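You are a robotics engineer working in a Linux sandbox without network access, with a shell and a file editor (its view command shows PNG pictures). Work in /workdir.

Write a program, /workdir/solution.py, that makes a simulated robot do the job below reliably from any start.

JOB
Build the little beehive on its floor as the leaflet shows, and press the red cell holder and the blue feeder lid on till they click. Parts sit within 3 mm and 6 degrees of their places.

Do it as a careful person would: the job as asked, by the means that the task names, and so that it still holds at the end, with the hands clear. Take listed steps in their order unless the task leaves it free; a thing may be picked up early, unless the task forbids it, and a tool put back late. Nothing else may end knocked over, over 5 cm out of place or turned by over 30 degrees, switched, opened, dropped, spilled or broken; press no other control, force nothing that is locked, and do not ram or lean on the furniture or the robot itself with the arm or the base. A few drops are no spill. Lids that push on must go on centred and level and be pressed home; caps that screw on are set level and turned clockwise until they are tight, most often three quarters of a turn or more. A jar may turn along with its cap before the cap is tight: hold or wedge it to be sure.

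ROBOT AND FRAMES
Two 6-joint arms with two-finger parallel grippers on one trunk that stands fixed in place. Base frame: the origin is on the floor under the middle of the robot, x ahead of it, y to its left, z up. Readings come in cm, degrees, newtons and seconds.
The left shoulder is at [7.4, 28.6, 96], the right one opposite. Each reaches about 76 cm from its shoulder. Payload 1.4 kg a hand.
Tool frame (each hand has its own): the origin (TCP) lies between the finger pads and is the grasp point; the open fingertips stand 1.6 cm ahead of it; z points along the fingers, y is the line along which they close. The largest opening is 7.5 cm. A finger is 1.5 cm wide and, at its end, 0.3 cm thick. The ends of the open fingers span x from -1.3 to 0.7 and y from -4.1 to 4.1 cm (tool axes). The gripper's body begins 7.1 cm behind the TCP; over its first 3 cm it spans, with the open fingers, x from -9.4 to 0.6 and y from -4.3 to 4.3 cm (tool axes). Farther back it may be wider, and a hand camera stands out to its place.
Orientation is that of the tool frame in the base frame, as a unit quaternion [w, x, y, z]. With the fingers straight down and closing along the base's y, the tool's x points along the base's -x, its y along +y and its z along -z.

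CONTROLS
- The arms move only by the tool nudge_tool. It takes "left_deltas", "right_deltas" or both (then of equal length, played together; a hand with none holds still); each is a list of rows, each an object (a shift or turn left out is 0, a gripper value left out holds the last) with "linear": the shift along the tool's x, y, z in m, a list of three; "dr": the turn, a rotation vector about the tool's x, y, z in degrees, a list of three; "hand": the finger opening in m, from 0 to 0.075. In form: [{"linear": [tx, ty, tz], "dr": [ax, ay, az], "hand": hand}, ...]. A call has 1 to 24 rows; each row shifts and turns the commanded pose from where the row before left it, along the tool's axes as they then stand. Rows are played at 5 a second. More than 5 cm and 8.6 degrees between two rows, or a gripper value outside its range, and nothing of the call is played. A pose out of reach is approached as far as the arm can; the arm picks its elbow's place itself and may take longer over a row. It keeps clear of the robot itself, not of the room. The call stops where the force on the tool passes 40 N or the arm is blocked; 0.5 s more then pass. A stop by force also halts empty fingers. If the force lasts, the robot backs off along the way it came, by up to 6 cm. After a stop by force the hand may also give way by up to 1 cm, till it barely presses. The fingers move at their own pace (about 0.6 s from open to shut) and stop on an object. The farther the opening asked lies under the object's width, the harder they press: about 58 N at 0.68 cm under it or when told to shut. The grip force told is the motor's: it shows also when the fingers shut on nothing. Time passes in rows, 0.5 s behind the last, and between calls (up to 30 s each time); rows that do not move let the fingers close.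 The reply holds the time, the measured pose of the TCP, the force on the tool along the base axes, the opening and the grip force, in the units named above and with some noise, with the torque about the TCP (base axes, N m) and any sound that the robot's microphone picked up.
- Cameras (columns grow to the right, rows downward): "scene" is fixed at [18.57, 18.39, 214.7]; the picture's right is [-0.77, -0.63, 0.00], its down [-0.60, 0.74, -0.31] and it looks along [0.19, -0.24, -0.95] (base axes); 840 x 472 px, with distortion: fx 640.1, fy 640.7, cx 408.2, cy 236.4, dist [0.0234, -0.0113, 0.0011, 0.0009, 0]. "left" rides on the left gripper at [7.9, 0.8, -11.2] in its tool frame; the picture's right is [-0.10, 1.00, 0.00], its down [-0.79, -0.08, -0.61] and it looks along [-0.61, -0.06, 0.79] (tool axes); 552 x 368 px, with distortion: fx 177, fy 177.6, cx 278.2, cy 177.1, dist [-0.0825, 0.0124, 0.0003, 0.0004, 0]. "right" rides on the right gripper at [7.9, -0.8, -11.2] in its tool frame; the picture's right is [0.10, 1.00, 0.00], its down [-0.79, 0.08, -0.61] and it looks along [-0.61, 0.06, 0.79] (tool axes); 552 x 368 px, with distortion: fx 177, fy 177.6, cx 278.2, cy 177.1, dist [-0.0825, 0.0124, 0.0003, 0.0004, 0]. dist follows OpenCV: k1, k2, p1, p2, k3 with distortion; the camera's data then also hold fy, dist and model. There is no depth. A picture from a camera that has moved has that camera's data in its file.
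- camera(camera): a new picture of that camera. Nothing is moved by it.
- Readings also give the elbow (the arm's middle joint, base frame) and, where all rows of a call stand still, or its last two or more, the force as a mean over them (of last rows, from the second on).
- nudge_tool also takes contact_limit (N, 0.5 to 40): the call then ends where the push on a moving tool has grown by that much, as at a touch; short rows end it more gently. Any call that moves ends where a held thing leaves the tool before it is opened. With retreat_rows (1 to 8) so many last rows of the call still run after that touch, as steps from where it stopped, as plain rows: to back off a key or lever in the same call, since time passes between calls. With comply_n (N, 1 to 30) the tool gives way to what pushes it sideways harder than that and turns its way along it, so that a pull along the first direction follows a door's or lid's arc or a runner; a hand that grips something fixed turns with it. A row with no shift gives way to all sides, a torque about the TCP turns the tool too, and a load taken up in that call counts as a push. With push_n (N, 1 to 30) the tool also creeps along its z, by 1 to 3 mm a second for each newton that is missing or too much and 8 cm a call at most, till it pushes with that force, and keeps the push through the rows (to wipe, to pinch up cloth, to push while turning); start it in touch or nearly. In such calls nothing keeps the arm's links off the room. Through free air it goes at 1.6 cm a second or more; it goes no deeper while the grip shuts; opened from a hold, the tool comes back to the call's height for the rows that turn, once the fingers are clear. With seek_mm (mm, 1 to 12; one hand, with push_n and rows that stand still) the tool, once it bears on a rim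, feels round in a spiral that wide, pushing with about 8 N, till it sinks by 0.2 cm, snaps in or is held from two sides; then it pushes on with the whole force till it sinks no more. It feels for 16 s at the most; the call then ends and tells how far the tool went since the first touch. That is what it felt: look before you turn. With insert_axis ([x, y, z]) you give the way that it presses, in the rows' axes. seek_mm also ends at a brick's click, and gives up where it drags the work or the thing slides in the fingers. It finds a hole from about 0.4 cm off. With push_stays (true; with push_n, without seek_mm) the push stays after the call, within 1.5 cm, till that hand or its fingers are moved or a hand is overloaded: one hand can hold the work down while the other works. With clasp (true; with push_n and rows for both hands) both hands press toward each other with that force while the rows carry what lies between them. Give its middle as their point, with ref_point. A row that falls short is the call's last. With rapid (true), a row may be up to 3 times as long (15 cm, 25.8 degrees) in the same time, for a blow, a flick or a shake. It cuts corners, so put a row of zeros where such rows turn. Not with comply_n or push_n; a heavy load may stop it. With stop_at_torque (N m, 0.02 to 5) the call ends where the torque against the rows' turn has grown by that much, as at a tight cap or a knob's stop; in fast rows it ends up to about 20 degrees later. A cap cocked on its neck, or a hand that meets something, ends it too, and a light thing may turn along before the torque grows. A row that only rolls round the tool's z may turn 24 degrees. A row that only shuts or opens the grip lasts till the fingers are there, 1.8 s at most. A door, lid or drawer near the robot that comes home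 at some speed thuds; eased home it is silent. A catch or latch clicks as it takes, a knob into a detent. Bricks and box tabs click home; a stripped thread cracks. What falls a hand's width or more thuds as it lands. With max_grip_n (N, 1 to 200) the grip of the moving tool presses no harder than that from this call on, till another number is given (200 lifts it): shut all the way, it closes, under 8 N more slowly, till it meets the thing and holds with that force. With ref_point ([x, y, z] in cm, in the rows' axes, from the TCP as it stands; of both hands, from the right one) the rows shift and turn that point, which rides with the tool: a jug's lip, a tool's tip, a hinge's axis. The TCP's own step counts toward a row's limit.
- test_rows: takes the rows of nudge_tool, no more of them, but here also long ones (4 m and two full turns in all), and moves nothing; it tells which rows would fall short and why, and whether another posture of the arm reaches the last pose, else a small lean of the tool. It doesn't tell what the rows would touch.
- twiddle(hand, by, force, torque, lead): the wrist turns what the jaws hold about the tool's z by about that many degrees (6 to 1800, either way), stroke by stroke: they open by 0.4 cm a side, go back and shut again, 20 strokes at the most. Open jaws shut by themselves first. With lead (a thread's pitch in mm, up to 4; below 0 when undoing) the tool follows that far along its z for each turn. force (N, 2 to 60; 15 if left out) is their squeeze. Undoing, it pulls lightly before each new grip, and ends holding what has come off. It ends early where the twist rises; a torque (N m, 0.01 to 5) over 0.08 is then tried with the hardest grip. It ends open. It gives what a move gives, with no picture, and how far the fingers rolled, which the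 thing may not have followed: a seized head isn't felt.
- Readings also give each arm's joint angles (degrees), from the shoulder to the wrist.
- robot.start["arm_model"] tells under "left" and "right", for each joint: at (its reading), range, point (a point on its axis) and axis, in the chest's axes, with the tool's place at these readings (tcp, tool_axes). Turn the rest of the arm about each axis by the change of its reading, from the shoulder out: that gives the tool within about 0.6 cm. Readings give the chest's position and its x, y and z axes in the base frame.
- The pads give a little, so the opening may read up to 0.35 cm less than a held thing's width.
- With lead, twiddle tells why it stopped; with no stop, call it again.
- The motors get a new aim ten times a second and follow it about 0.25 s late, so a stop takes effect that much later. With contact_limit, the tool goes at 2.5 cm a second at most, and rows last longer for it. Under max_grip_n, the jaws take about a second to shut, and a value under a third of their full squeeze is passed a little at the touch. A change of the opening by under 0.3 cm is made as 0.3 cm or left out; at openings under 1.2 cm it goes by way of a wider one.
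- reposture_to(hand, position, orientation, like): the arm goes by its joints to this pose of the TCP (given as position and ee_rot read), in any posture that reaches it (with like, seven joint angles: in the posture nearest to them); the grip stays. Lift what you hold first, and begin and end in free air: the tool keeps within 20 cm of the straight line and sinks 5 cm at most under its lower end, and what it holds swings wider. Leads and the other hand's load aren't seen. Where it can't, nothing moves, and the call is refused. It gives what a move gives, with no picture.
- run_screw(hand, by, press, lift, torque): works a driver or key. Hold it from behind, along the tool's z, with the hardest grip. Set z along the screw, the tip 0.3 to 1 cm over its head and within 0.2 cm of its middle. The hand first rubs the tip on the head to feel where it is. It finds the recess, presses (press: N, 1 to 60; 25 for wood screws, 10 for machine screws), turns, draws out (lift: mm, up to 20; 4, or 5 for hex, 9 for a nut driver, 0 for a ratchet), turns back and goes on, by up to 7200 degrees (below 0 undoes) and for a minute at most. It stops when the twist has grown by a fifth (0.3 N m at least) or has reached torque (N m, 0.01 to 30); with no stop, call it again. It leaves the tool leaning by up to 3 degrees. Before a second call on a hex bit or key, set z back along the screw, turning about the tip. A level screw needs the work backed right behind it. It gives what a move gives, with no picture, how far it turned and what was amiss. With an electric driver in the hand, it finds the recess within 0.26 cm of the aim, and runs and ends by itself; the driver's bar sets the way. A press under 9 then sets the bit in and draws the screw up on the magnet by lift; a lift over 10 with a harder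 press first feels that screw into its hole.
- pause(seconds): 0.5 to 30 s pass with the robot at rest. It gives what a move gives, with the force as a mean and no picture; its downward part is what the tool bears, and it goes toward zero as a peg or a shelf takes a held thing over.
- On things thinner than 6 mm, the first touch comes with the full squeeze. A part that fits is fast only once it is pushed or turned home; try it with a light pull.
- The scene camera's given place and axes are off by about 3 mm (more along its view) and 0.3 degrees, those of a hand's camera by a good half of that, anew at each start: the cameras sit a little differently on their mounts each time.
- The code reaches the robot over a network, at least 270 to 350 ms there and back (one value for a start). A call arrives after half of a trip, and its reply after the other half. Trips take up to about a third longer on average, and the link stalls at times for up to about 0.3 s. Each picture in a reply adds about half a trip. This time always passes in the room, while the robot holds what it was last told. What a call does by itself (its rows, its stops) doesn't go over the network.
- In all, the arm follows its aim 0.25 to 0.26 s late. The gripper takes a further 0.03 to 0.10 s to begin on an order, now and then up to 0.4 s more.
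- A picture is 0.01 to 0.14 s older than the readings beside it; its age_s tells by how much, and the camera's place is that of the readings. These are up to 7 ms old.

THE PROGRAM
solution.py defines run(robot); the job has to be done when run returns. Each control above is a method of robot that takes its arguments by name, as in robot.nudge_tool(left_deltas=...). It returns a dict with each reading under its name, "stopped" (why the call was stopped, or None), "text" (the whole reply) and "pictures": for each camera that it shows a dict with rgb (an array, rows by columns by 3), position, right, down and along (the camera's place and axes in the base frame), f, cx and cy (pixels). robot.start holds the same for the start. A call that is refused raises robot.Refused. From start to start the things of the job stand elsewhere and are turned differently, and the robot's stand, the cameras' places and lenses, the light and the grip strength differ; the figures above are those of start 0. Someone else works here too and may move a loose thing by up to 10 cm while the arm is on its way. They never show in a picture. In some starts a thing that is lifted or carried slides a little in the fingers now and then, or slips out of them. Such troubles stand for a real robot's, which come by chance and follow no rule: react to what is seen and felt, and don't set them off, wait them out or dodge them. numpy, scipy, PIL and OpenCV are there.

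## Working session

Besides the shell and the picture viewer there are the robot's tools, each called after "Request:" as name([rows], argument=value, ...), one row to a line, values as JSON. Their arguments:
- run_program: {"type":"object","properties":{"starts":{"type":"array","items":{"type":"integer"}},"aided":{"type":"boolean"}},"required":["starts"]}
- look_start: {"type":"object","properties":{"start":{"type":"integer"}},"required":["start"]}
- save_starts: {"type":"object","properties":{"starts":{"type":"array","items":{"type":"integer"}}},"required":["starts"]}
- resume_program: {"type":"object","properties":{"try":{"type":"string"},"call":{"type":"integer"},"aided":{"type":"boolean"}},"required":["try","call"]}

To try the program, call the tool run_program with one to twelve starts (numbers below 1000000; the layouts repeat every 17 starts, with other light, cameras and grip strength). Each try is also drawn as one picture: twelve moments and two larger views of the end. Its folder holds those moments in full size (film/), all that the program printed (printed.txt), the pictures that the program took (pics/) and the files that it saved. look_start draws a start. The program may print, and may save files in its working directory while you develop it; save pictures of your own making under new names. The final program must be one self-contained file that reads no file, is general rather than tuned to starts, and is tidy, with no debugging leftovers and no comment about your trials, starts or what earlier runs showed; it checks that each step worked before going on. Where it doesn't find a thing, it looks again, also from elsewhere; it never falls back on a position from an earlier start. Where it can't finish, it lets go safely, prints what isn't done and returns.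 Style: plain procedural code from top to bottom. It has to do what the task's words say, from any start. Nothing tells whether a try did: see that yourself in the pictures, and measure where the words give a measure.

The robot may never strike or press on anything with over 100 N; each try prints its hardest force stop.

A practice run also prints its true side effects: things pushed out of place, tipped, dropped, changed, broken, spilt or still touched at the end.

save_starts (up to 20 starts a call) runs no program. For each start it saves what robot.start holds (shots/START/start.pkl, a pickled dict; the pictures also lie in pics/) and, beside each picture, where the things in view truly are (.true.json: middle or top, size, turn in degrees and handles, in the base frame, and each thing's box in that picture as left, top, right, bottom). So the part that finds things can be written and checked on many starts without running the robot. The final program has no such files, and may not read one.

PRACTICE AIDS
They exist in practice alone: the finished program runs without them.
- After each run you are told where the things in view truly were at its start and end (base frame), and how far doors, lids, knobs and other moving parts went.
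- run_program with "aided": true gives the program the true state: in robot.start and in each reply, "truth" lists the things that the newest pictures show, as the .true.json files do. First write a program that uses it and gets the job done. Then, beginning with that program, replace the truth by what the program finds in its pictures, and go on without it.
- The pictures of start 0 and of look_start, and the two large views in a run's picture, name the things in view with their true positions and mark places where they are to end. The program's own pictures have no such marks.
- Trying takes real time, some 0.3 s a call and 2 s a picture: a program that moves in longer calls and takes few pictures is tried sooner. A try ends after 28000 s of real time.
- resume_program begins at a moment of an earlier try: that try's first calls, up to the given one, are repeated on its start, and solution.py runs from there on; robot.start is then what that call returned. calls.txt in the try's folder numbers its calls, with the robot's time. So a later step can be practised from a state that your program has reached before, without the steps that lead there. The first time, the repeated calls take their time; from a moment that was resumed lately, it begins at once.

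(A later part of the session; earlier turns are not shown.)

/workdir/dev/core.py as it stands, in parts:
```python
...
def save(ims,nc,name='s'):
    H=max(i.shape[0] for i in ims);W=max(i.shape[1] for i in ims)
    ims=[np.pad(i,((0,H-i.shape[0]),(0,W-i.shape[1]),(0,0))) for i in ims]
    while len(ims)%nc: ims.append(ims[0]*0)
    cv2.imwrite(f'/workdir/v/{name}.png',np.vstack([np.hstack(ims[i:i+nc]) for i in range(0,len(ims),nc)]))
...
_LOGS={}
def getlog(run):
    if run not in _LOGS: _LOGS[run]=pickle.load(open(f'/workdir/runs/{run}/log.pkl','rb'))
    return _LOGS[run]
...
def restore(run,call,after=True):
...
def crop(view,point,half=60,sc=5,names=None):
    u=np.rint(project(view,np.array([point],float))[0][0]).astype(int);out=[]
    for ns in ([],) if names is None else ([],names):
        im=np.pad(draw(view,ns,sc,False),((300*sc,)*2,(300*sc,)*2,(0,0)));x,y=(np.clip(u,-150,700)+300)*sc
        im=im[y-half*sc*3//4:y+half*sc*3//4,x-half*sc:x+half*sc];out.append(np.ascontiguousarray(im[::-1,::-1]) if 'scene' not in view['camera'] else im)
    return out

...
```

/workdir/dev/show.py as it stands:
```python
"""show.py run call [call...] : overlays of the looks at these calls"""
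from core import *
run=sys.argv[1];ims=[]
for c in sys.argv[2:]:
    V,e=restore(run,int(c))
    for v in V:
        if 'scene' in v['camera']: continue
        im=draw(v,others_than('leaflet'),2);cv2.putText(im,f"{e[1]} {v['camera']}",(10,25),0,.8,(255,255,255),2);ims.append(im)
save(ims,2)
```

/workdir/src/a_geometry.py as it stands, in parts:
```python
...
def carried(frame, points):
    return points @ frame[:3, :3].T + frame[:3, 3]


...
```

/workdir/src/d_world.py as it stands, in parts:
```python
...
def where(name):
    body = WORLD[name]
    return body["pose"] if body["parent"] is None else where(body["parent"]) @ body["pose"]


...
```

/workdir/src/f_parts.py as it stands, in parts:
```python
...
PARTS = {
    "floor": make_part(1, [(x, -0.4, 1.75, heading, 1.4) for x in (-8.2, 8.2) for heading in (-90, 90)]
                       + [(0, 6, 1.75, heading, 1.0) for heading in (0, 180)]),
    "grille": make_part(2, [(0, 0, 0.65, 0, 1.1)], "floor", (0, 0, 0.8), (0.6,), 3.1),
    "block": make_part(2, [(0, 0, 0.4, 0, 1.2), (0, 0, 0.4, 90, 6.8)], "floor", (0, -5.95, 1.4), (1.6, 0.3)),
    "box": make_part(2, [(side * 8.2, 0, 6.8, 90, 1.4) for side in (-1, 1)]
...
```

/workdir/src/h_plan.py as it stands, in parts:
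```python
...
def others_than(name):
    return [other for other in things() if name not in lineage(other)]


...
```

```bash
cd /workdir/runs; grep -n "=== build_in\|TROUBLE" 014_start3/trace.txt | cut -c1-120; awk '/=== build_in frame 4/{f=1} f' 014_start3/trace.txt | cut -c1-250 | head -50
```

```text
181:[168 360s] === build_in grille None
246:[238 506s] === build_in block None
283:[279 590s] === build_in box None
326:[326 675s] === build_in frame 1 None
380:[384 783s] === build_in frame 2 None
418:[426 862s] === build_in frame 3 None
473:[486 980s] === build_in frame 4 None
499:[514 1041s] TROUBLE the right hand is blocked
543:[570 1145s] === build_in dummy None
590:[607 1232s] TROUBLE the crown slipped out of the fingers
628:[651 1316s] === build_in crown None
667:[693 1396s] TROUBLE the holder doesn't sit right
712:[744 1492s] TROUBLE the holder doesn't sit right
756:[794 1586s] TROUBLE the holder doesn't sit right
792:[836 1667s] === build_in dish None
825:[871 1737s] === build_in cup None
861:[909 1814s] === build_in lid None
913:[962 1923s] TROUBLE the roof doesn't sit right
981:[1035 2069s] TROUBLE the roof doesn't sit right
1084:[1146 2278s] TROUBLE the roof doesn't sit right
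[486 980s] === build_in frame 4 None
[486 980s] plan dummy ('right', '4.2 pitch 8 open 4.0 (0, 0)')
[486 980s] plan dummy ('right', '4.2 pitch 8 open 4.0 (0, 0)')
[488 987s] travel right [  5.   7. 120.  47.  -1.   2.] err [-0.3  -0.11 -0.09  0.22  0.18  0.27]
[489 987s] look 0.5s all 0.81 r:0.27,0.6 | stand n442 s0.83 c0.99 e0.85 d0.14,0.1 | dummy n129 s0.95 c0.93 e0.93 d0.07,0.6
[490 990s]    creep r  ask [ 0.07  0.11 -2.57] got [-0.01  0.02 -2.58] dq [ 0.31  3.23  2.75 -5.1   0.   -0.49] err [-0.16 -0.18  0.23 -0.06  0.07  0.1 ]
[491 990s] look 0.4s all 0.80 r:0.07,0.1 | stand n430 s0.84 c0.99 e0.86 d0.03,0.0 | dummy n131 s0.94 c0.93 e0.92 d0.02,0.3
[492 994s]    creep r  ask [ 0.21  0.14 -2.22] got [ 0.17  0.04 -2.29] dq [ 0.26  2.84  2.36 -5.28  0.    0.  ] err [-0.23  0.1   0.06 -0.03 -0.05 -0.01]
[493 996s] grip right 0 1.5 56.4
[494 998s]    creep r  ask [0.03 0.   1.  ] got [0.06 0.01 1.05] dq [ 0.   -1.26 -1.13  2.38  0.    0.  ] err [ 0.05 -0.22  0.1  -0.14  0.07  0.01]
[495 1000s]    creep r  ask [0.16 0.01 2.83] got [0.25 0.06 2.99] dq [ 0.   -2.96 -3.89  7.06  0.    0.  ] err [ 0.08 -0.23 -0.18  0.15  0.01 -0.  ]
[496 1003s]    creep r  ask [0.1  0.01 2.73] got [ 0.1  -0.01  2.72] dq [ 0.   -2.13 -4.33  6.71  0.    0.  ] err [-0.02 -0.36  0.4  -0.44  0.01 -0.  ]
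[497 1006s]    creep r  ask [0.2  0.02 2.91] got [ 0.12 -0.02  2.88] dq [ 0.   -1.23 -5.57  7.19  0.    0.  ] err [-0.06 -0.32  0.42 -0.28 -0.02 -0.09]
[498 1006s] look 0.5s all 0.84 r:0.14,0.2 | dummy n93 s0.95 c0.92 e0.92 d0.07,0.3
[498 1006s] === pick dummy None
[500 1012s] travel left [ 15. -32. 110.  78.   0.   0.] err [ 0.16 -1.54  0.57 -0.38  0.74  0.59]
[502 1018s] travel right [43. 39. 54. 83.  5. 44.] err [ 0.24 -0.79  1.04  0.05 -0.38 -0.24]
[504 1024s] travel left [-3. 40. 85. 62. 68. 18.] err [ 0.09 -0.86  0.09 -0.17 -0.42 -0.1 ]
[506 1024s] look 1.6s all 0.81 l:0.20,0.8 r:0.36,0.8 | dummy n294 s0.66 c0.86 e0.66 d0.20,0.6 MISS [ 0.2  -0.28  9.95  0.24 -0.74  0.26] | floor n278 s0.76 c0.64 e0.79 d0.08,0.3 | box n688 s0.83 c0.67 e0.79 d0.09,0.2
[507 1028s]    creep r  ask [ 0.31  0.13 -0.84] got [ 0.05  0.15 -0.96] dq [-0.4   0.    1.96 -2.34 -0.58  0.  ] err [ 0.26 -0.03  0.36  0.1  -0.    0.  ]
[508 1030s]    creep r  ask [0.21 0.02 0.17] got [ 0.14 -0.09  0.06] dq [ 0.    0.   -0.45  0.    0.43  0.  ] err [ 0.06 -0.04  0.32 -0.    0.25 -0.1 ]
[510 1030s] look 1.1s all 0.81 l:0.02,0.1 r:0.05,0.1 | dummy n294 s0.76 c0.85 e0.75 d0.05,0.2 MISS [ 0.09 -0.11  9.05  0.5  -0.66  0.2 ] | floor n296 s0.74 c0.61 e0.77 d0.04,0.2 | box n664 s0.82 c0.66 e0.79 d0.05,0.2
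[511 1035s]    creep r  ask [ 0.35  0.23 -3.36] got [-0.04 -0.03 -2.5 ] dq [-0.36  0.    7.76 -7.63 -0.66  0.  ] err [-0.13 -0.97 -0.34  1.4  -0.54  0.09]
[512 1037s]    creep r  ask [ 0.37  0.2  -0.87] got [ 0.04 -0.02 -0.02] dq [ 0.    1.19  0.   -1.11  0.35  0.  ] err [-0.05 -1.16 -0.01  1.08 -0.33 -0.  ]
[513 1039s]    creep r  ask [ 0.31  0.24 -0.85] got [-0.01  0.07 -0.02] dq [ 0.    1.18  0.   -1.14  0.   -0.58] err [ 0.04 -1.11 -0.05  1.01 -0.22 -0.01]
[514 1041s]    creep r  ask [ 0.35  0.14 -0.83] got [ 0.07  0.01 -0.02] dq [ 0.    1.13  0.   -0.97  0.45  0.  ] err [-0.04 -1.05 -0.09  0.93 -0.43  0.  ]
[514 1041s] TROUBLE the right hand is blocked
[515 1043s] bear 0 [2.0, 1.0, -0.3] [41.93 13.55 93.07]
[516 1044s] bear 0 [-2.2, -3.1, 0.2] [35.35 -0.31 93.12]
[517 1046s]    creep r  ask [0.02 0.01 1.  ] got [0.2  0.16 0.72] dq [ 0.    0.   -2.28  2.18  0.    0.  ] err [-0.02 -0.    0.61 -1.14  0.01 -0.01]
[518 1049s]    creep r  ask [-0.04 -0.04  2.79] got [0.16 0.12 2.13] dq [ 0.    0.87 -7.75  7.38  0.    0.  ] err [ 0.01  0.54  0.62 -1.22  0.09  0.01]
[519 1052s]    creep r  ask [0.44 0.4  3.58] got [0.58 0.49 3.27] dq [ 0.    0.   -8.4   5.68  0.    0.  ] err [-0.04  0.04  0.61 -0.9  -0.02 -0.09]
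[521 1057s] travel left [ 15. -32. 110.  78.   0.   0.] err [ 0.37 -1.92  0.19  0.32  0.73  0.59]
[524 1064s] travel right [-15. -32. 110.  78.   0.   0.] err [ 0.1   0.77 -1.21  0.43  0.3   0.1 ]
[527 1064s] look 1.8s all 0.87 l:0.56,1.1 r:0.26,1.0 | dummy n280 s0.82 c0.90 e0.82 d0.31,1.4
[530 1077s] travel right [43. 39. 55. 82.  6. 45.] err [ 0.12 -0.18  1.06 -0.99 -0.11 -0.56]
[532 1082s] travel left [-3. 43. 82. 63. 67. 18.] err [-0.07 -1.06  0.34 -0.28 -0.35 -0.56]
[534 1082s] look 1.6s all 0.84 l:0.55,1.0 r:0.28,1.0 | dummy n295 s0.82 c0.85 e0.82 d0.29,1.1 MISS [ 0.08  0.25  9.52  1.24 -1.11 -0.12] | floor n275 s0.71 c0.60 e0.80 d0.06,0.1 | box n694 s0.84 c0.68 e0.81 d0.05,0.1
[535 1087s]    creep r  ask [-0.15  0.03 -0.41] got [ 0.04  0.23 -0.69] dq [-0.48  0.    1.05 -0.7  -1.69 -0.45] err [ 0.14  0.06  0.52 -1.1   0.3  -0.05]
[536 1089s]    creep r  ask [-0.26 -0.24  0.28] got [-0.28 -0.19 -0.36] dq [ 0.   -0.98  0.99  0.    0.    0.  ] err [ 0.07  0.87  0.07 -0.14  0.01  0.  ]
[537 1091s]    creep r  ask [0.01 0.01 0.61] got [0.   0.06 0.35] dq [ 0.   -0.88  0.    0.    0.    0.  ] err [ 0.04  0.37  0.01 -0.08 -0.02  0.1 ]
[539 1091s] look 1.1s all 0.85 l:0.08,0.1 r:0.06,0.1 | dummy n295 s0.84 c0.87 e0.83 d0.01,0.0 MISS [-0.01  0.03  8.77  0.36 -0.15  0.11] | floor n304 s0.69 c0.59 e0.79 d0.01,0.1 | box n690 s0.83 c0.69 e0.81 d0.01,0.1
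[540 1096s]    creep r  ask [ 0.16  0.14 -3.1 ] got [ 0.32  0.34 -3.04] dq [ 0.    0.    7.11 -6.71  0.    0.  ] err [ 0.05 -0.03 -0.12 -0.48  0.02 -0.  ]
[541 1098s]    creep r  ask [-0.2  -0.18  0.02] got [-0.26 -0.24  0.  ] dq [0.   0.   0.   0.63 0.   0.  ] err [ 0.   -0.    0.05  0.15  0.    0.  ]
[543 1098s] look 1.2s all 0.81 l:0.02,0.1 r:0.03,0.1 | dummy n222 s0.82 c0.88 e0.82 d0.01,0.1 MISS [ 0.05 -0.05  5.72  0.06 -0.52  0.17] | floor n321 s0.63 c0.58 e0.75 d0.02,0.0 | box n727 s0.80 c0.69 e0.77 d0.05,0.0
[544 1103s]    creep r  ask [ 0.09  0.09 -2.01] got [ 0.24  0.2  -1.92] dq [ 0.    0.    4.54 -4.84  0.    0.  ] err [-0.04  0.03 -0.28 -0.15 -0.03  0.  ]
[545 1105s]    creep r  ask [-0.08 -0.08 -2.11] got [ 0.05  0.01 -2.08] dq [ 0.    0.62  3.8  -3.96  0.    0.  ] err [-0.03  0.11 -0.26 -0.12  0.01 -0.  ]
[547 1105s] look 1.2s all 0.82 l:0.02,0.1 r:0.08,0.1 | dummy n179 s0.88 c0.89 e0.87 d0.01,0.1 MISS [-0.13  0.07  1.76  0.35 -0.18  0.22] | floor n335 s0.64 c0.64 e0.76 d0.05,0.2 | box n732 s0.82 c0.68 e0.78 d0.07,0.2
[548 1110s]    creep r RU ask [ 0.01 -0.05 -0.27] got [ 0.05 -0.   -0.16] dq [0.   0.38 0.   0.   0.24 0.4 ] err [ 0.11 -0.13 -0.08 -0.01  0.26  0.2 ]
[548 1110s] poised dummy miss 0.060 h 0.60
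```

```bash
cd /workdir/runs; awk '/=== build_in grille/{f=1} f' 014_start16/trace.txt | cut -c1-230 | head -60; cd ../dev; export OMP_NUM_THREADS=1 OPENBLAS_NUM_THREADS=1; python show.py 014_start3 506 510
```

```text
[169 370s] === build_in grille None
[169 370s] plan block ('right', '3.2 pitch 38 open 3.5999999999999996 (0, 0)')
[169 370s] plan block ('right', '3.2 pitch 38 open 3.5999999999999996 (0, 0)')
[172 380s] travel left [ 15. -32. 110.  78.   0.   0.] err [-0.19 -0.78 -0.06 -0.09 -0.21 -0.2 ]
[175 387s] travel right [-17.  51.  74.  46. -36. -75.] err [ 0.22 -0.54  0.57 -0.2  -0.02  0.48]
[176 387s] look 0.5s all 0.80 r:0.26,0.1 | block n81 s1.00 c0.90 e0.96 d0.04,0.0
[177 391s]    creep r  ask [ 0.22 -0.49 -2.51] got [ 0.59 -0.47 -2.33] dq [-0.46  3.26  0.   -2.77  0.   -0.81] err [ 0.18 -0.19  0.02 -0.9   0.09  0.52]
[178 393s]    creep r  ask [-0.38 -0.02 -0.1 ] got [-0.52 -0.12 -0.18] dq [ 0.    0.    0.    0.98  0.45 -0.37] err [ 0.04  0.01 -0.04  0.38  0.58 -0.34]
[179 393s] look 0.3s all 0.91 r:0.03,0.3 | block n72 s0.94 c0.78 e0.91 d0.03,0.5
[180 397s]    creep r  ask [ 0.22  0.11 -2.2 ] got [ 0.21 -0.04 -2.22] dq [-0.29  3.04  0.   -2.65 -1.54 -0.57] err [ 0.06 -0.08  0.02 -0.02  0.71 -0.12]
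[181 398s] grip right 0 1.09 57.8
[182 401s]    creep r  ask [ 0.15 -0.05  3.48] got [ 0.13 -0.08  3.23] dq [ 0.   -3.66 -1.66  5.27  0.    0.  ] err [-0.05  0.52 -0.42  0.22 -0.01 -0.  ]
[183 401s] look 0.3s all 0.76 r:0.06,0.3 | block n34 s1.00 c0.61 e0.92 d0.11,0.4
[183 401s] === pick block None
[186 412s] travel right [ 32.  22. 126.   1.  18.  25.] err [-0.34 -0.49 -0.24  0.84 -0.86 -0.67]
[188 418s] travel left [-23.  42.  70.  45.  51.  19.] err [ 0.15 -0.23 -0.05  0.25 -0.82  0.  ]
[190 418s] look 1.4s all 0.80 l:0.27,0.4 r:0.17,0.7 | block n75 s0.88 c0.64 e0.85 d0.16,0.7 MISS [-0.29 -0.2   3.85  0.75  1.73  0.68] | floor n1219 s0.77 c0.69 e0.76 d0.07,0.0
[191 423s]    creep r  ask [ 0.28  0.26 -1.6 ] got [-0.   -0.   -1.83] dq [ 0.97  2.98  1.17 -4.98  2.18  0.61] err [-0.21  0.12  0.04  0.79 -0.27 -0.21]
[192 425s]    creep r  ask [0.29 0.28 0.18] got [0.27 0.23 0.19] dq [ 0.29  0.    0.   -0.99  0.42  0.  ] err [-0.01 -0.05  0.01  0.11  0.1  -0.  ]
[194 425s] look 0.8s all 0.78 l:0.07,0.1 r:0.04,0.1 | block n76 s0.91 c0.59 e0.88 d0.01,0.2 MISS [-0.01 -0.09  2.23 -0.39 -0.19  0.13] | floor n1194 s0.77 c0.70 e0.76 d0.03,0.0
[195 430s]    creep r RU ask [ 0.19  0.19 -0.19] got [ 0.2   0.18 -0.12] dq [ 0.    0.54  0.   -0.99  0.    0.87] err [-0.01 -0.13  0.    0.08 -0.01 -0.17]
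[196 432s]    creep r RU ask [-0.    0.02 -0.  ] got [-0.    0.03  0.  ] dq [0.   0.   0.   0.   0.   0.32] err [ 0.01 -0.01  0.02 -0.04 -0.01 -0.12]
[196 432s] poised block miss 0.049 h 0.52
[198 432s] look 0.9s all 0.77 l:0.04,0.1 r:0.04,0.1 | block n78 s0.85 c0.56 e0.83 d0.01,0.2 MISS [ 0.15  0.12  2.14  0.39 -0.44 -0.56] | floor n1247 s0.77 c0.68 e0.76 d0.02,0.0
[199 437s]    creep r RU ask [ 0.04  0.   -0.09] got [0.25 0.12 0.07] dq [ 0.    0.21  0.   -0.28  0.   -0.32] err [-0.03 -0.12  0.06 -0.69 -0.08 -0.19]
[200 440s]    creep r RU ask [-0.2  -0.11 -0.1 ] got [-0.13 -0.02 -0.03] dq [0.   0.   0.   0.61 0.   0.17] err [ 0.07 -0.04 -0.01 -0.2   0.08  0.23]
[201 442s]    creep r RU ask [-0.09 -0.1  -0.13] got [-0.01 -0.04 -0.02] dq [ 0.    0.15  0.    0.17  0.   -0.48] err [-0.04 -0.14  0.01 -0.17 -0.09  0.07]
[201 442s] poised block miss 0.064 h 0.57
[203 442s] look 0.9s all 0.78 l:0.03,0.1 r:0.03,0.1 | block n79 s0.89 c0.56 e0.86 d0.02,0.1 MISS [ 0.28  0.18  2.15  0.33 -0.69  0.06] | floor n1228 s0.79 c0.67 e0.78 d0.02,0.0
[204 446s]    creep r  ask [-0.38 -0.25 -1.02] got [-0.36 -0.21 -1.07] dq [0.   1.56 0.   0.   0.   0.  ] err [ 0.07  0.12 -0.   -0.2   0.11 -0.  ]
[206 446s] look 0.9s all 0.79 l:0.03,0.1 r:0.04,0.1 | block n71 s0.87 c0.52 e0.85 d0.04,0.1 MISS [-0.07 -0.07  1.09 -0.49  0.43  0.12] | floor n1160 s0.74 c0.64 e0.72 d0.01,0.0
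[206 446s] === pass_rim block None
[207 451s]    creep r RU ask [ 0.26  0.2  -0.34] got [0.3  0.18 0.34] dq [ 0.    0.89  0.   -1.53  0.    0.32] err [ 0.01 -1.29  0.07  0.81  0.09 -0.22]
[208 454s]    creep r RU ask [-0.03  0.01 -0.69] got [-0.02  0.02 -0.18] dq [ 0.    1.28  0.   -0.91  0.    0.45] err [ 0.01 -0.95 -0.04  0.77 -0.01 -0.24]
[209 457s]    creep r RU ask [-0.01 -0.01 -0.51] got [0.05 0.18 0.12] dq [ 0.    0.96  0.   -0.73  0.    0.  ] err [ 0.18 -1.08  0.02  0.45  0.01 -0.  ]
[210 459s]    creep r RU ask [-0.07 -0.17 -0.63] got [-0.17 -0.07 -0.83] dq [ 0.    1.12  0.   -0.53  0.36  0.  ] err [ 0.29  0.38  0.03 -0.26  0.24 -0.  ]
[211 462s]    creep r RU ask [ 0.11 -0.07  0.2 ] got [-0.01  0.13 -0.01] dq [ 0.   -0.28  0.    0.    0.31 -0.5 ] err [ 0.2   0.36 -0.02 -0.21 -0.31  0.1 ]
[211 462s] poised block miss 0.317 h 0.25
[213 462s] look 0.9s all 0.78 l:0.03,0.1 r:0.11,0.1 | block n66 s0.89 c0.44 e0.86 d0.03,0.4 MISS [-0.07  0.42  0.56 -0.72 -0.    0.23] | floor n1125 s0.75 c0.62 e0.73 d0.05,0.3
[214 467s]    creep r RU ask [ 0.26 -0.28  0.21] got [ 0.23 -0.27 -0.  ] dq [-0.55 -0.32  0.    0.    0.    0.  ] err [ 0.03  0.38  0.02 -0.28 -0.03  0.  ]
[215 470s]    creep r RU ask [0.04 0.   0.22] got [ 0.12 -0.01  0.11] dq [ 0.   -0.37  0.    0.17  0.   -0.36] err [-0.05  0.27 -0.01 -0.38  0.02 -0.15]
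[216 472s]    creep r RU ask [-0.07 -0.    0.1 ] got [-0.04 -0.   -0.02] dq [ 0.   -0.27  0.    0.44  0.    0.57] err [-0.02  0.25 -0.01 -0.25 -0.    0.03]
[217 475s]    creep r RU ask [-0.02 -0.    0.12] got [ 0.03  0.01 -0.03] dq [ 0.   -0.25  0.    0.28  0.    0.16] err [-0.03  0.32  0.03 -0.46  0.02  0.14]
[218 478s]    creep r RU ask [-0.06 -0.02  0.15] got [-0.01 -0.01  0.06] dq [ 0.   -0.33  0.    0.45  0.    0.16] err [-0.    0.22 -0.02 -0.26  0.06  0.05]
[218 478s] poised block miss 0.136 h 0.38
[220 478s] look 0.9s all 0.78 l:0.06,0.0 r:0.08,0.1 | block n70 s0.91 c0.47 e0.88 d0.02,0.3 MISS [-0.05  0.19  0.66 -0.26 -0.08 -1.64] | floor n1108 s0.76 c0.64 e0.74 d0.17,0.8
[221 482s]    creep r RU ask [ 0.26 -0.03  0.13] got [0.08 0.01 0.06] dq [ 0.    0.    0.   -0.72  0.19 -1.74] err [ 0.11 -0.    0.03  0.33 -0.15  0.23]
[222 485s]    creep r RU ask [ 0.19 -0.13  0.05] got [ 0.08 -0.19 -0.07] dq [-1.19 -0.28  0.    0.   -2.16  0.  ] err [0.03 0.12 0.08 0.1  0.05 0.  ]
[223 488s]    creep r RU ask [0.11 0.05 0.05] got [0.04 0.08 0.04] dq [ 0.    0.    0.   -0.32  0.   -0.25] err [ 0.1  -0.01 -0.    0.12  0.   -0.05]
[223 488s] poised block miss 0.064 h 0.39
[225 488s] look 0.9s all 0.78 l:0.02,0.1 r:0.05,0.1 | block n66 s0.83 c0.53 e0.81 d0.01,0.0 MISS [-0.01  0.2   0.69  0.44  0.43 -0.35] | floor n1188 s0.77 c0.66 e0.74 d0.07,0.4
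[226 492s]    creep r RU ask [ 0.23 -0.04  0.11] got [ 0.1  -0.07  0.04] dq [ 0.    0.    0.   -0.54  0.4  -0.62] err [-0.03  0.02 -0.01  0.32 -0.21  0.02]
[227 495s]    creep r RU ask [0.11 0.03 0.06] got [-0.01 -0.03 -0.  ] dq [ 0.    0.    0.   -0.34  0.   -0.52] err [ 0.02 -0.    0.    0.34 -0.01 -0.08]
[228 498s]    creep r RU ask [0.13 0.06 0.06] got [-0.04  0.21  0.02] dq [ 0.    0.    0.   -0.32  0.2   0.58] err [ 0.11 -0.04  0.04  0.15 -0.5  -0.08]
[229 500s]    creep r RU ask [ 0.17 -0.14  0.08] got [ 0.01 -0.01  0.  ] dq [ 0.    0.    0.   -0.25  0.74  0.  ] err [ 0.02  0.01 -0.01  0.25 -0.64  0.  ]
[230 503s]    creep r RU ask [ 0.16 -0.13  0.08] got [-0.    0.01  0.02] dq [ 0.    0.    0.   -0.24  0.68  0.  ] err [ 0.06 -0.02 -0.    0.24 -0.56 -0.  ]
[230 503s] poised block miss 0.247 h 0.47
[232 503s] look 0.9s all 0.77 l:0.03,0.1 r:0.08,0.1 | block n67 s0.87 c0.53 e0.84 d0.03,0.1 MISS [0.09 0.23 0.75 0.17 0.08 0.25] | floor n1191 s0.77 c0.64 e0.74 d0.01,0.1
[233 507s]    creep r  ask [-0.38 -0.24 -0.93] got [-0.12 -0.   -0.26] dq [0.   1.41 0.   0.   0.   0.  ] err [ 0.12 -0.99 -0.02 -0.02  0.09  0.1 ]
[235 507s] look 0.9s all 0.79 l:0.02,0.0 r:0.08,0.1 | block n64 s0.83 c0.47 e0.81 d0.01,0.1 MISS [-0.    0.18  0.53 -0.07  0.36  0.23] | floor n1195 s0.77 c0.66 e0.75 d0.01,0.0
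```

View /workdir/v/s.png

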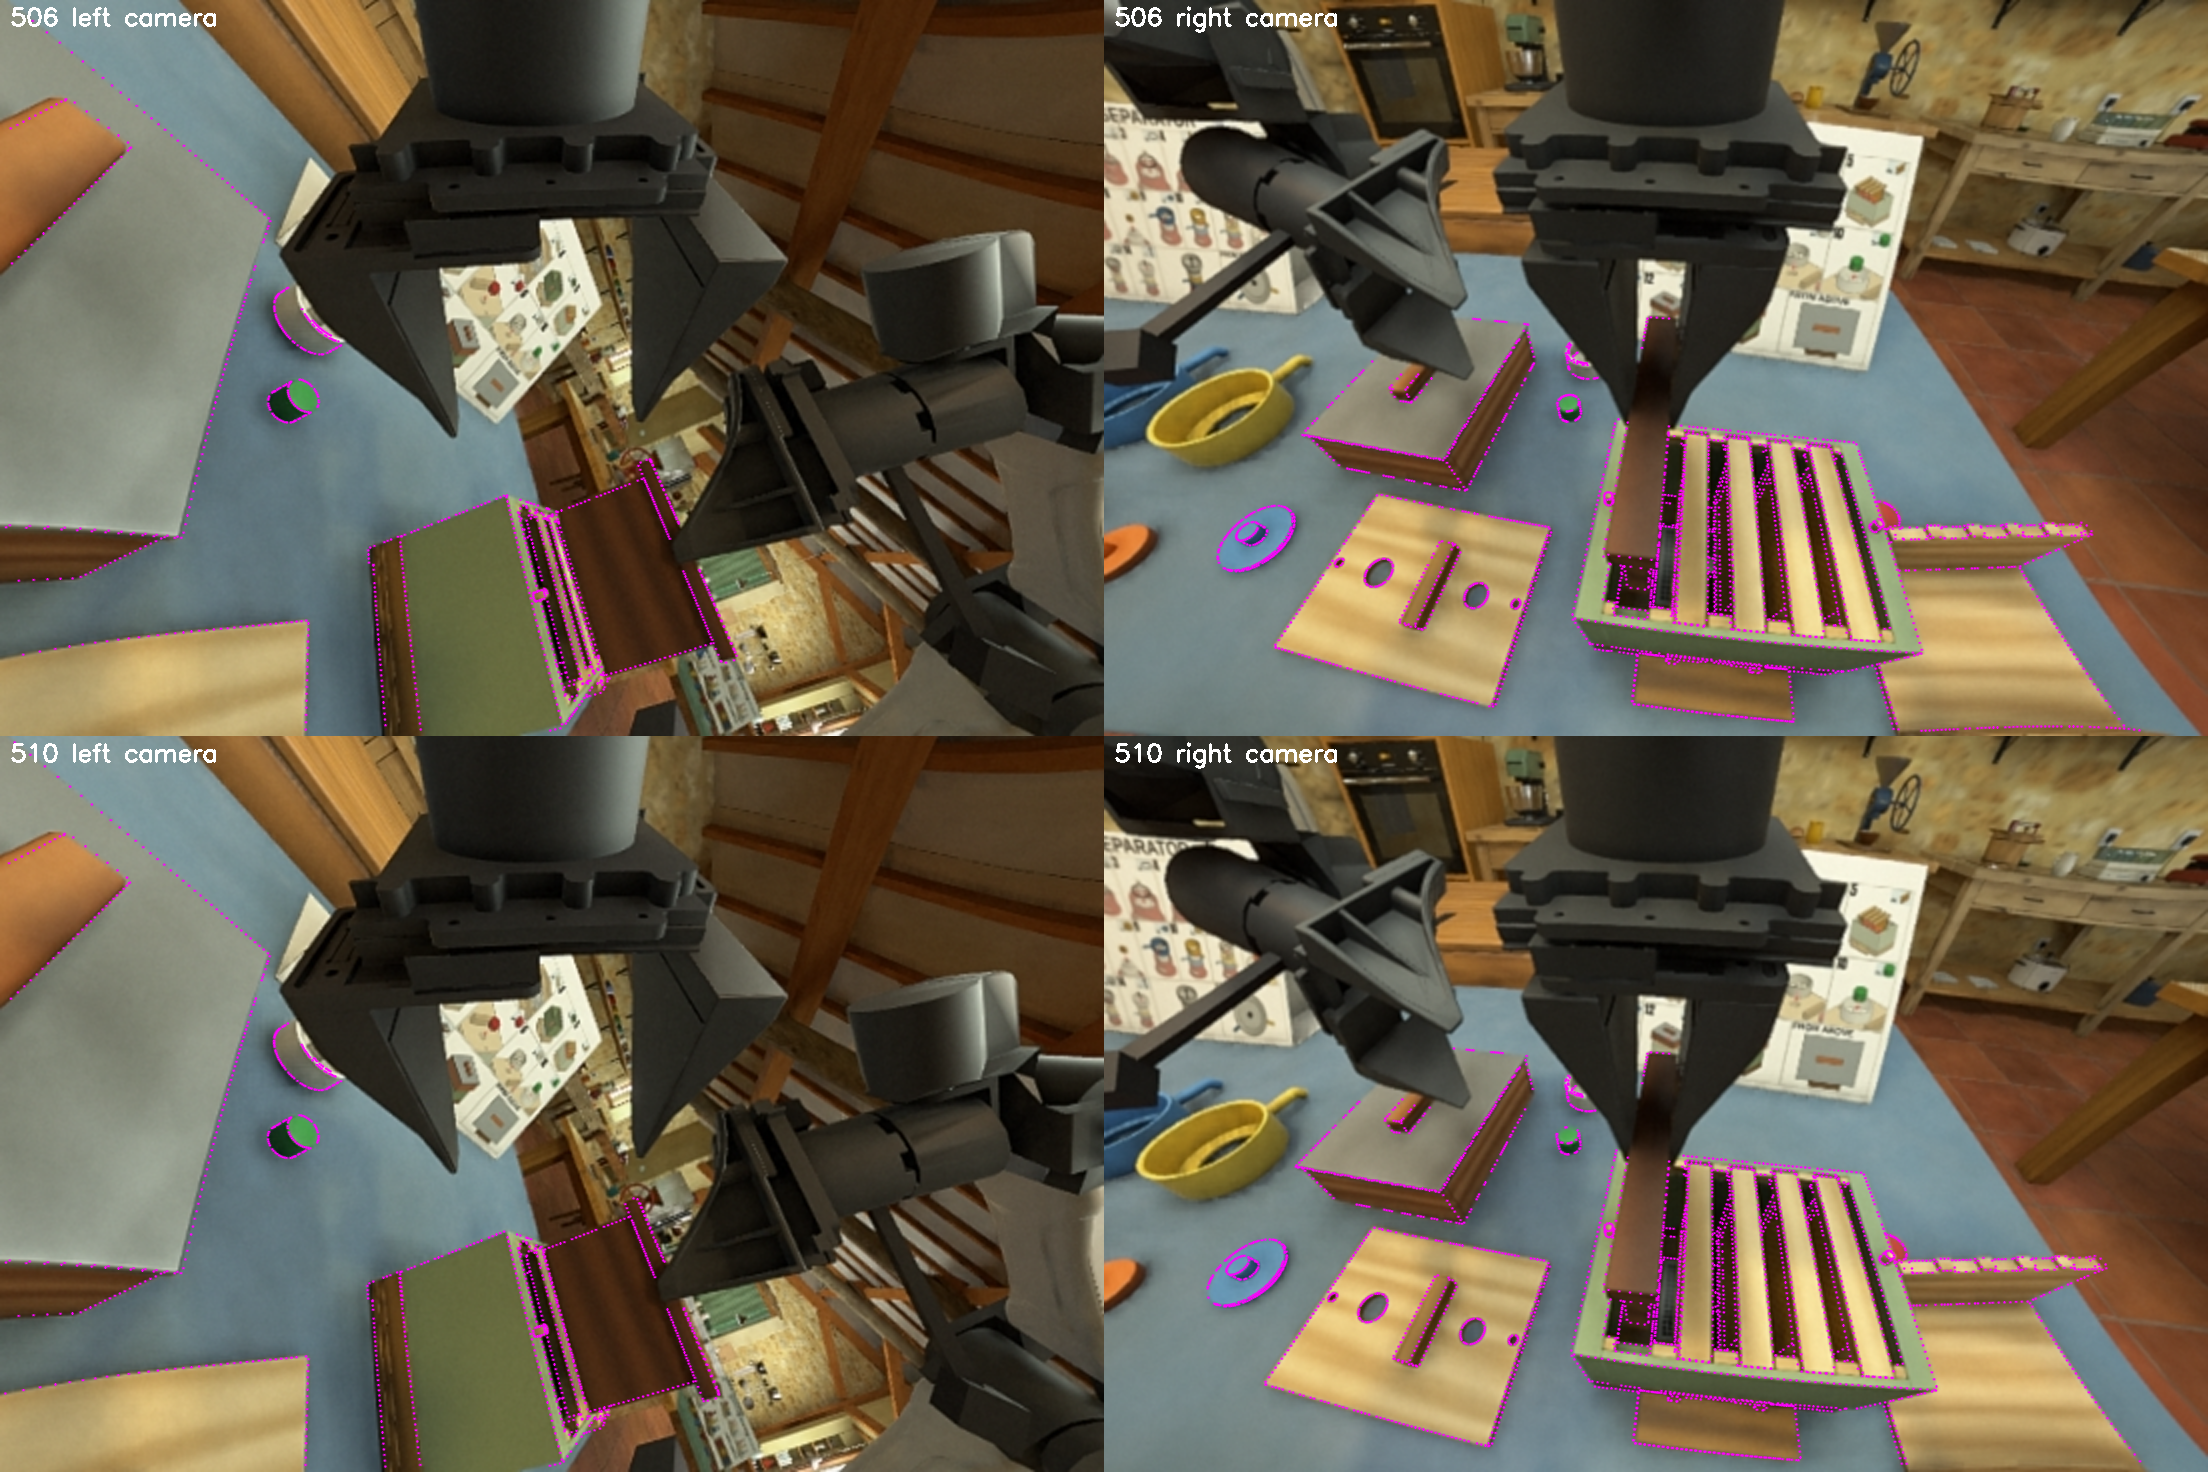

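```bash
cd /workdir/dev; export OMP_NUM_THREADS=1 OPENBLAS_NUM_THREADS=1; cat > t.py <<'E'
from core import *
run=sys.argv[1];name=sys.argv[2];half=int(sys.argv[3]);ims=[]
for c in sys.argv[4:]:
    V,e=restore(run,int(c))
    for v in V:
        if 'scene' in v['camera']: continue
        ims+=crop(v,carried(where(name),PARTS[name]['key']),half,max(2,300//half),others_than('leaflet'))
save(ims,4)
E
cp t.py zoom.py; python zoom.py 014_start16 block 60 206 213 235
```

```text
(no output)
```

View /workdir/v/s.png

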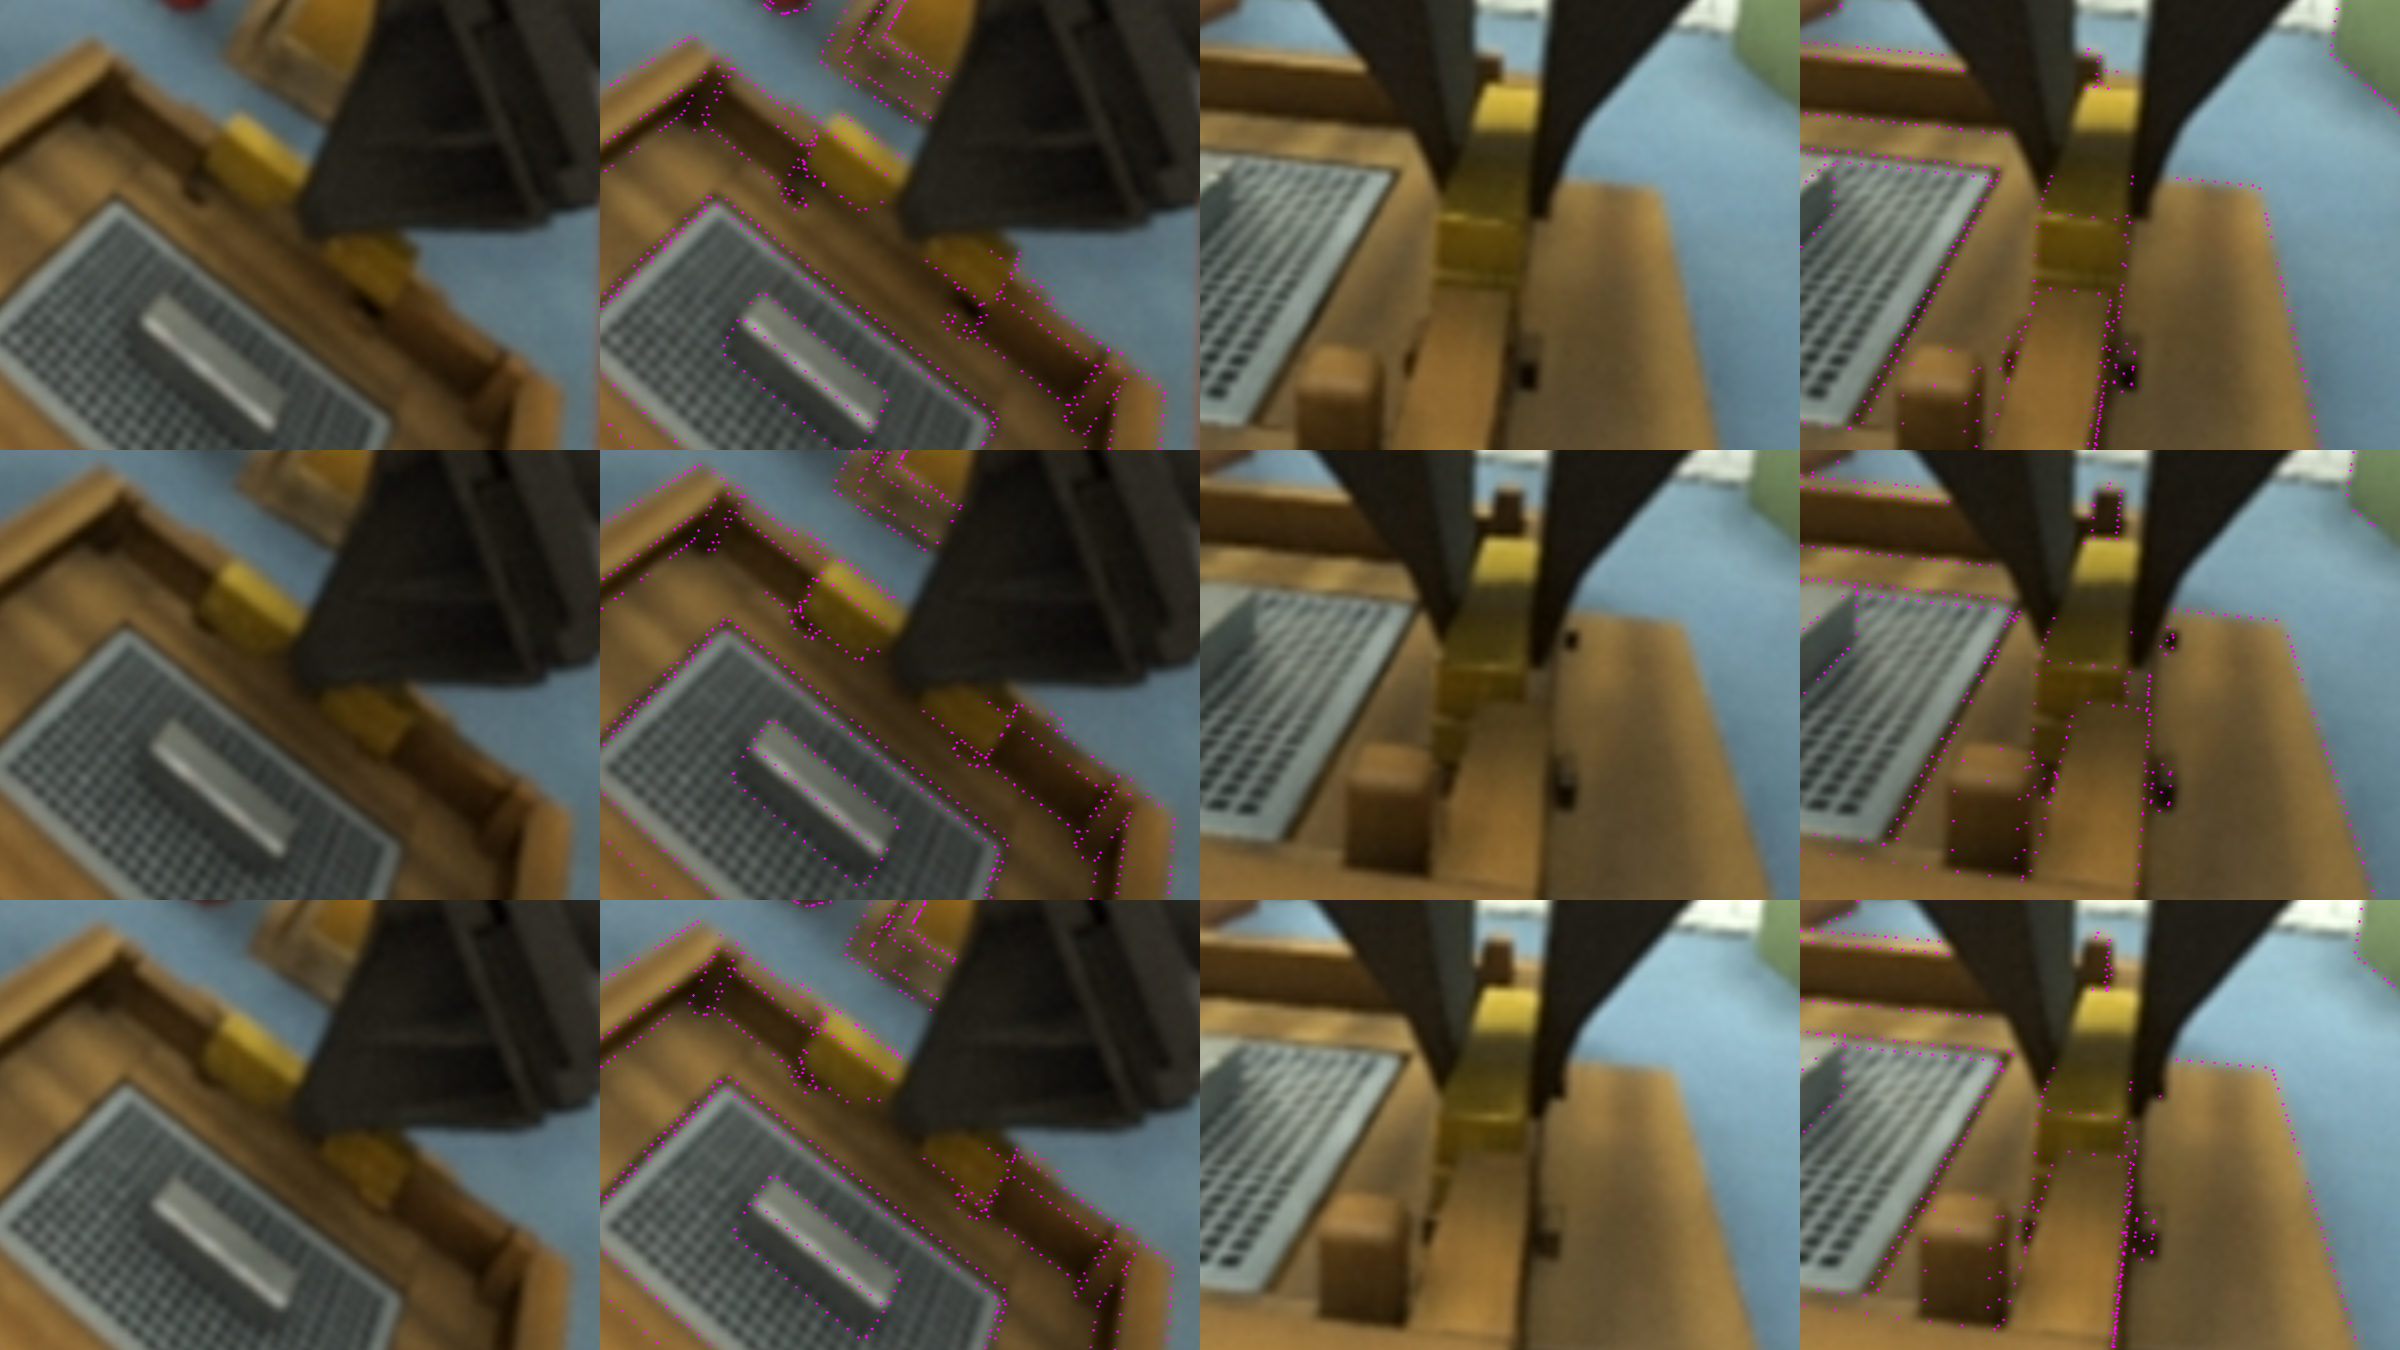

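```bash
cd /workdir/dev; export OMP_NUM_THREADS=1 OPENBLAS_NUM_THREADS=1; cat > cr.py <<'E'
from core import *
R=[]
for s in (1,2,3,8,9,11,15,16):
    for e in getlog(f'014_start{s}'):
        if e[0]=='creep' and e[6]:
            R.append((s,e[1],e[2],e[3],e[5]['joints']-e[4]['joints']-e[3],e[7],e[4]['joints'],e[4]['sag'],e[4]['slack']))
    _LOGS.clear()
pickle.dump(R,open('cr.pkl','wb'))
D=np.array([r[3] for r in R]);E=np.array([r[4] for r in R]);U=np.array([r[5] for r in R])
print(len(R),U.sum())
for ru in (0,1):
  print('run-up',ru)
  for lo,hi in ((0,1e-9),(1e-9,.25),(.25,.5),(.5,.8),(.8,1.3),(1.3,2.5),(2.5,20)):
    out=f'{lo:.2f}-{hi:.2f} '
    for j in range(6):
        m=(U==ru)&(abs(D[:,j])>=lo)&(abs(D[:,j])<hi)
        if m.sum()<5: out+=' '*26;continue
        e=E[m,j]*np.where(D[m,j]<0,-1,1)
        out+=f'|{m.sum():4d} b{np.median(e):+.2f} {np.percentile(abs(e),50):.2f} {np.percentile(abs(e),85):.2f}    '
    print(out)
E
python cr.py; cd ../runs; for s in 3 15 11; do echo start $s; awk '/poised/{n++} /look/{l++} /=== pass_rim/{print $5,$6, n, l; n=0} /=== pick/{l=0}' 014_start$s/trace.txt | tr '\n' ';'; echo; done
```

```text
start 3
grille None 1 4;block None 1 4;block None 1 6;box None 1 4;frame 1 1 6;frame 2 4 9;frame 3 1 6;frame 4 3 8;dummy None 4 12;crown None 1 4;holder None 1 4;holder None 1 4;holder None 1 4;dish None 1 4;cup None 1 4;lid None 1 4;roof None 2 11;roof None 4 11;roof None 9 28;
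start 15
grille None 4 7;block None 1 4;block None 1 7;box None 3 8;frame 1 2 7;frame 2 2 7;frame 3 1 6;frame 4 1 6;dummy None 1 6;crown None 2 5;holder None 1 4;dish None 2 5;cup None 3 6;lid None 1 4;roof None 4 17;roof None 22 56;
start 11
grille None 1 4;block None 1 6;block None 5 14;box None 2 5;frame 1 1 6;frame 2 2 7;frame 3 1 6;frame 4 1 6;Traceback (most recent call last):
  File "/workdir/dev/cr.py", line 7, in <module>
    _LOGS.clear()
    ^^^^^
NameError: name '_LOGS' is not defined
```

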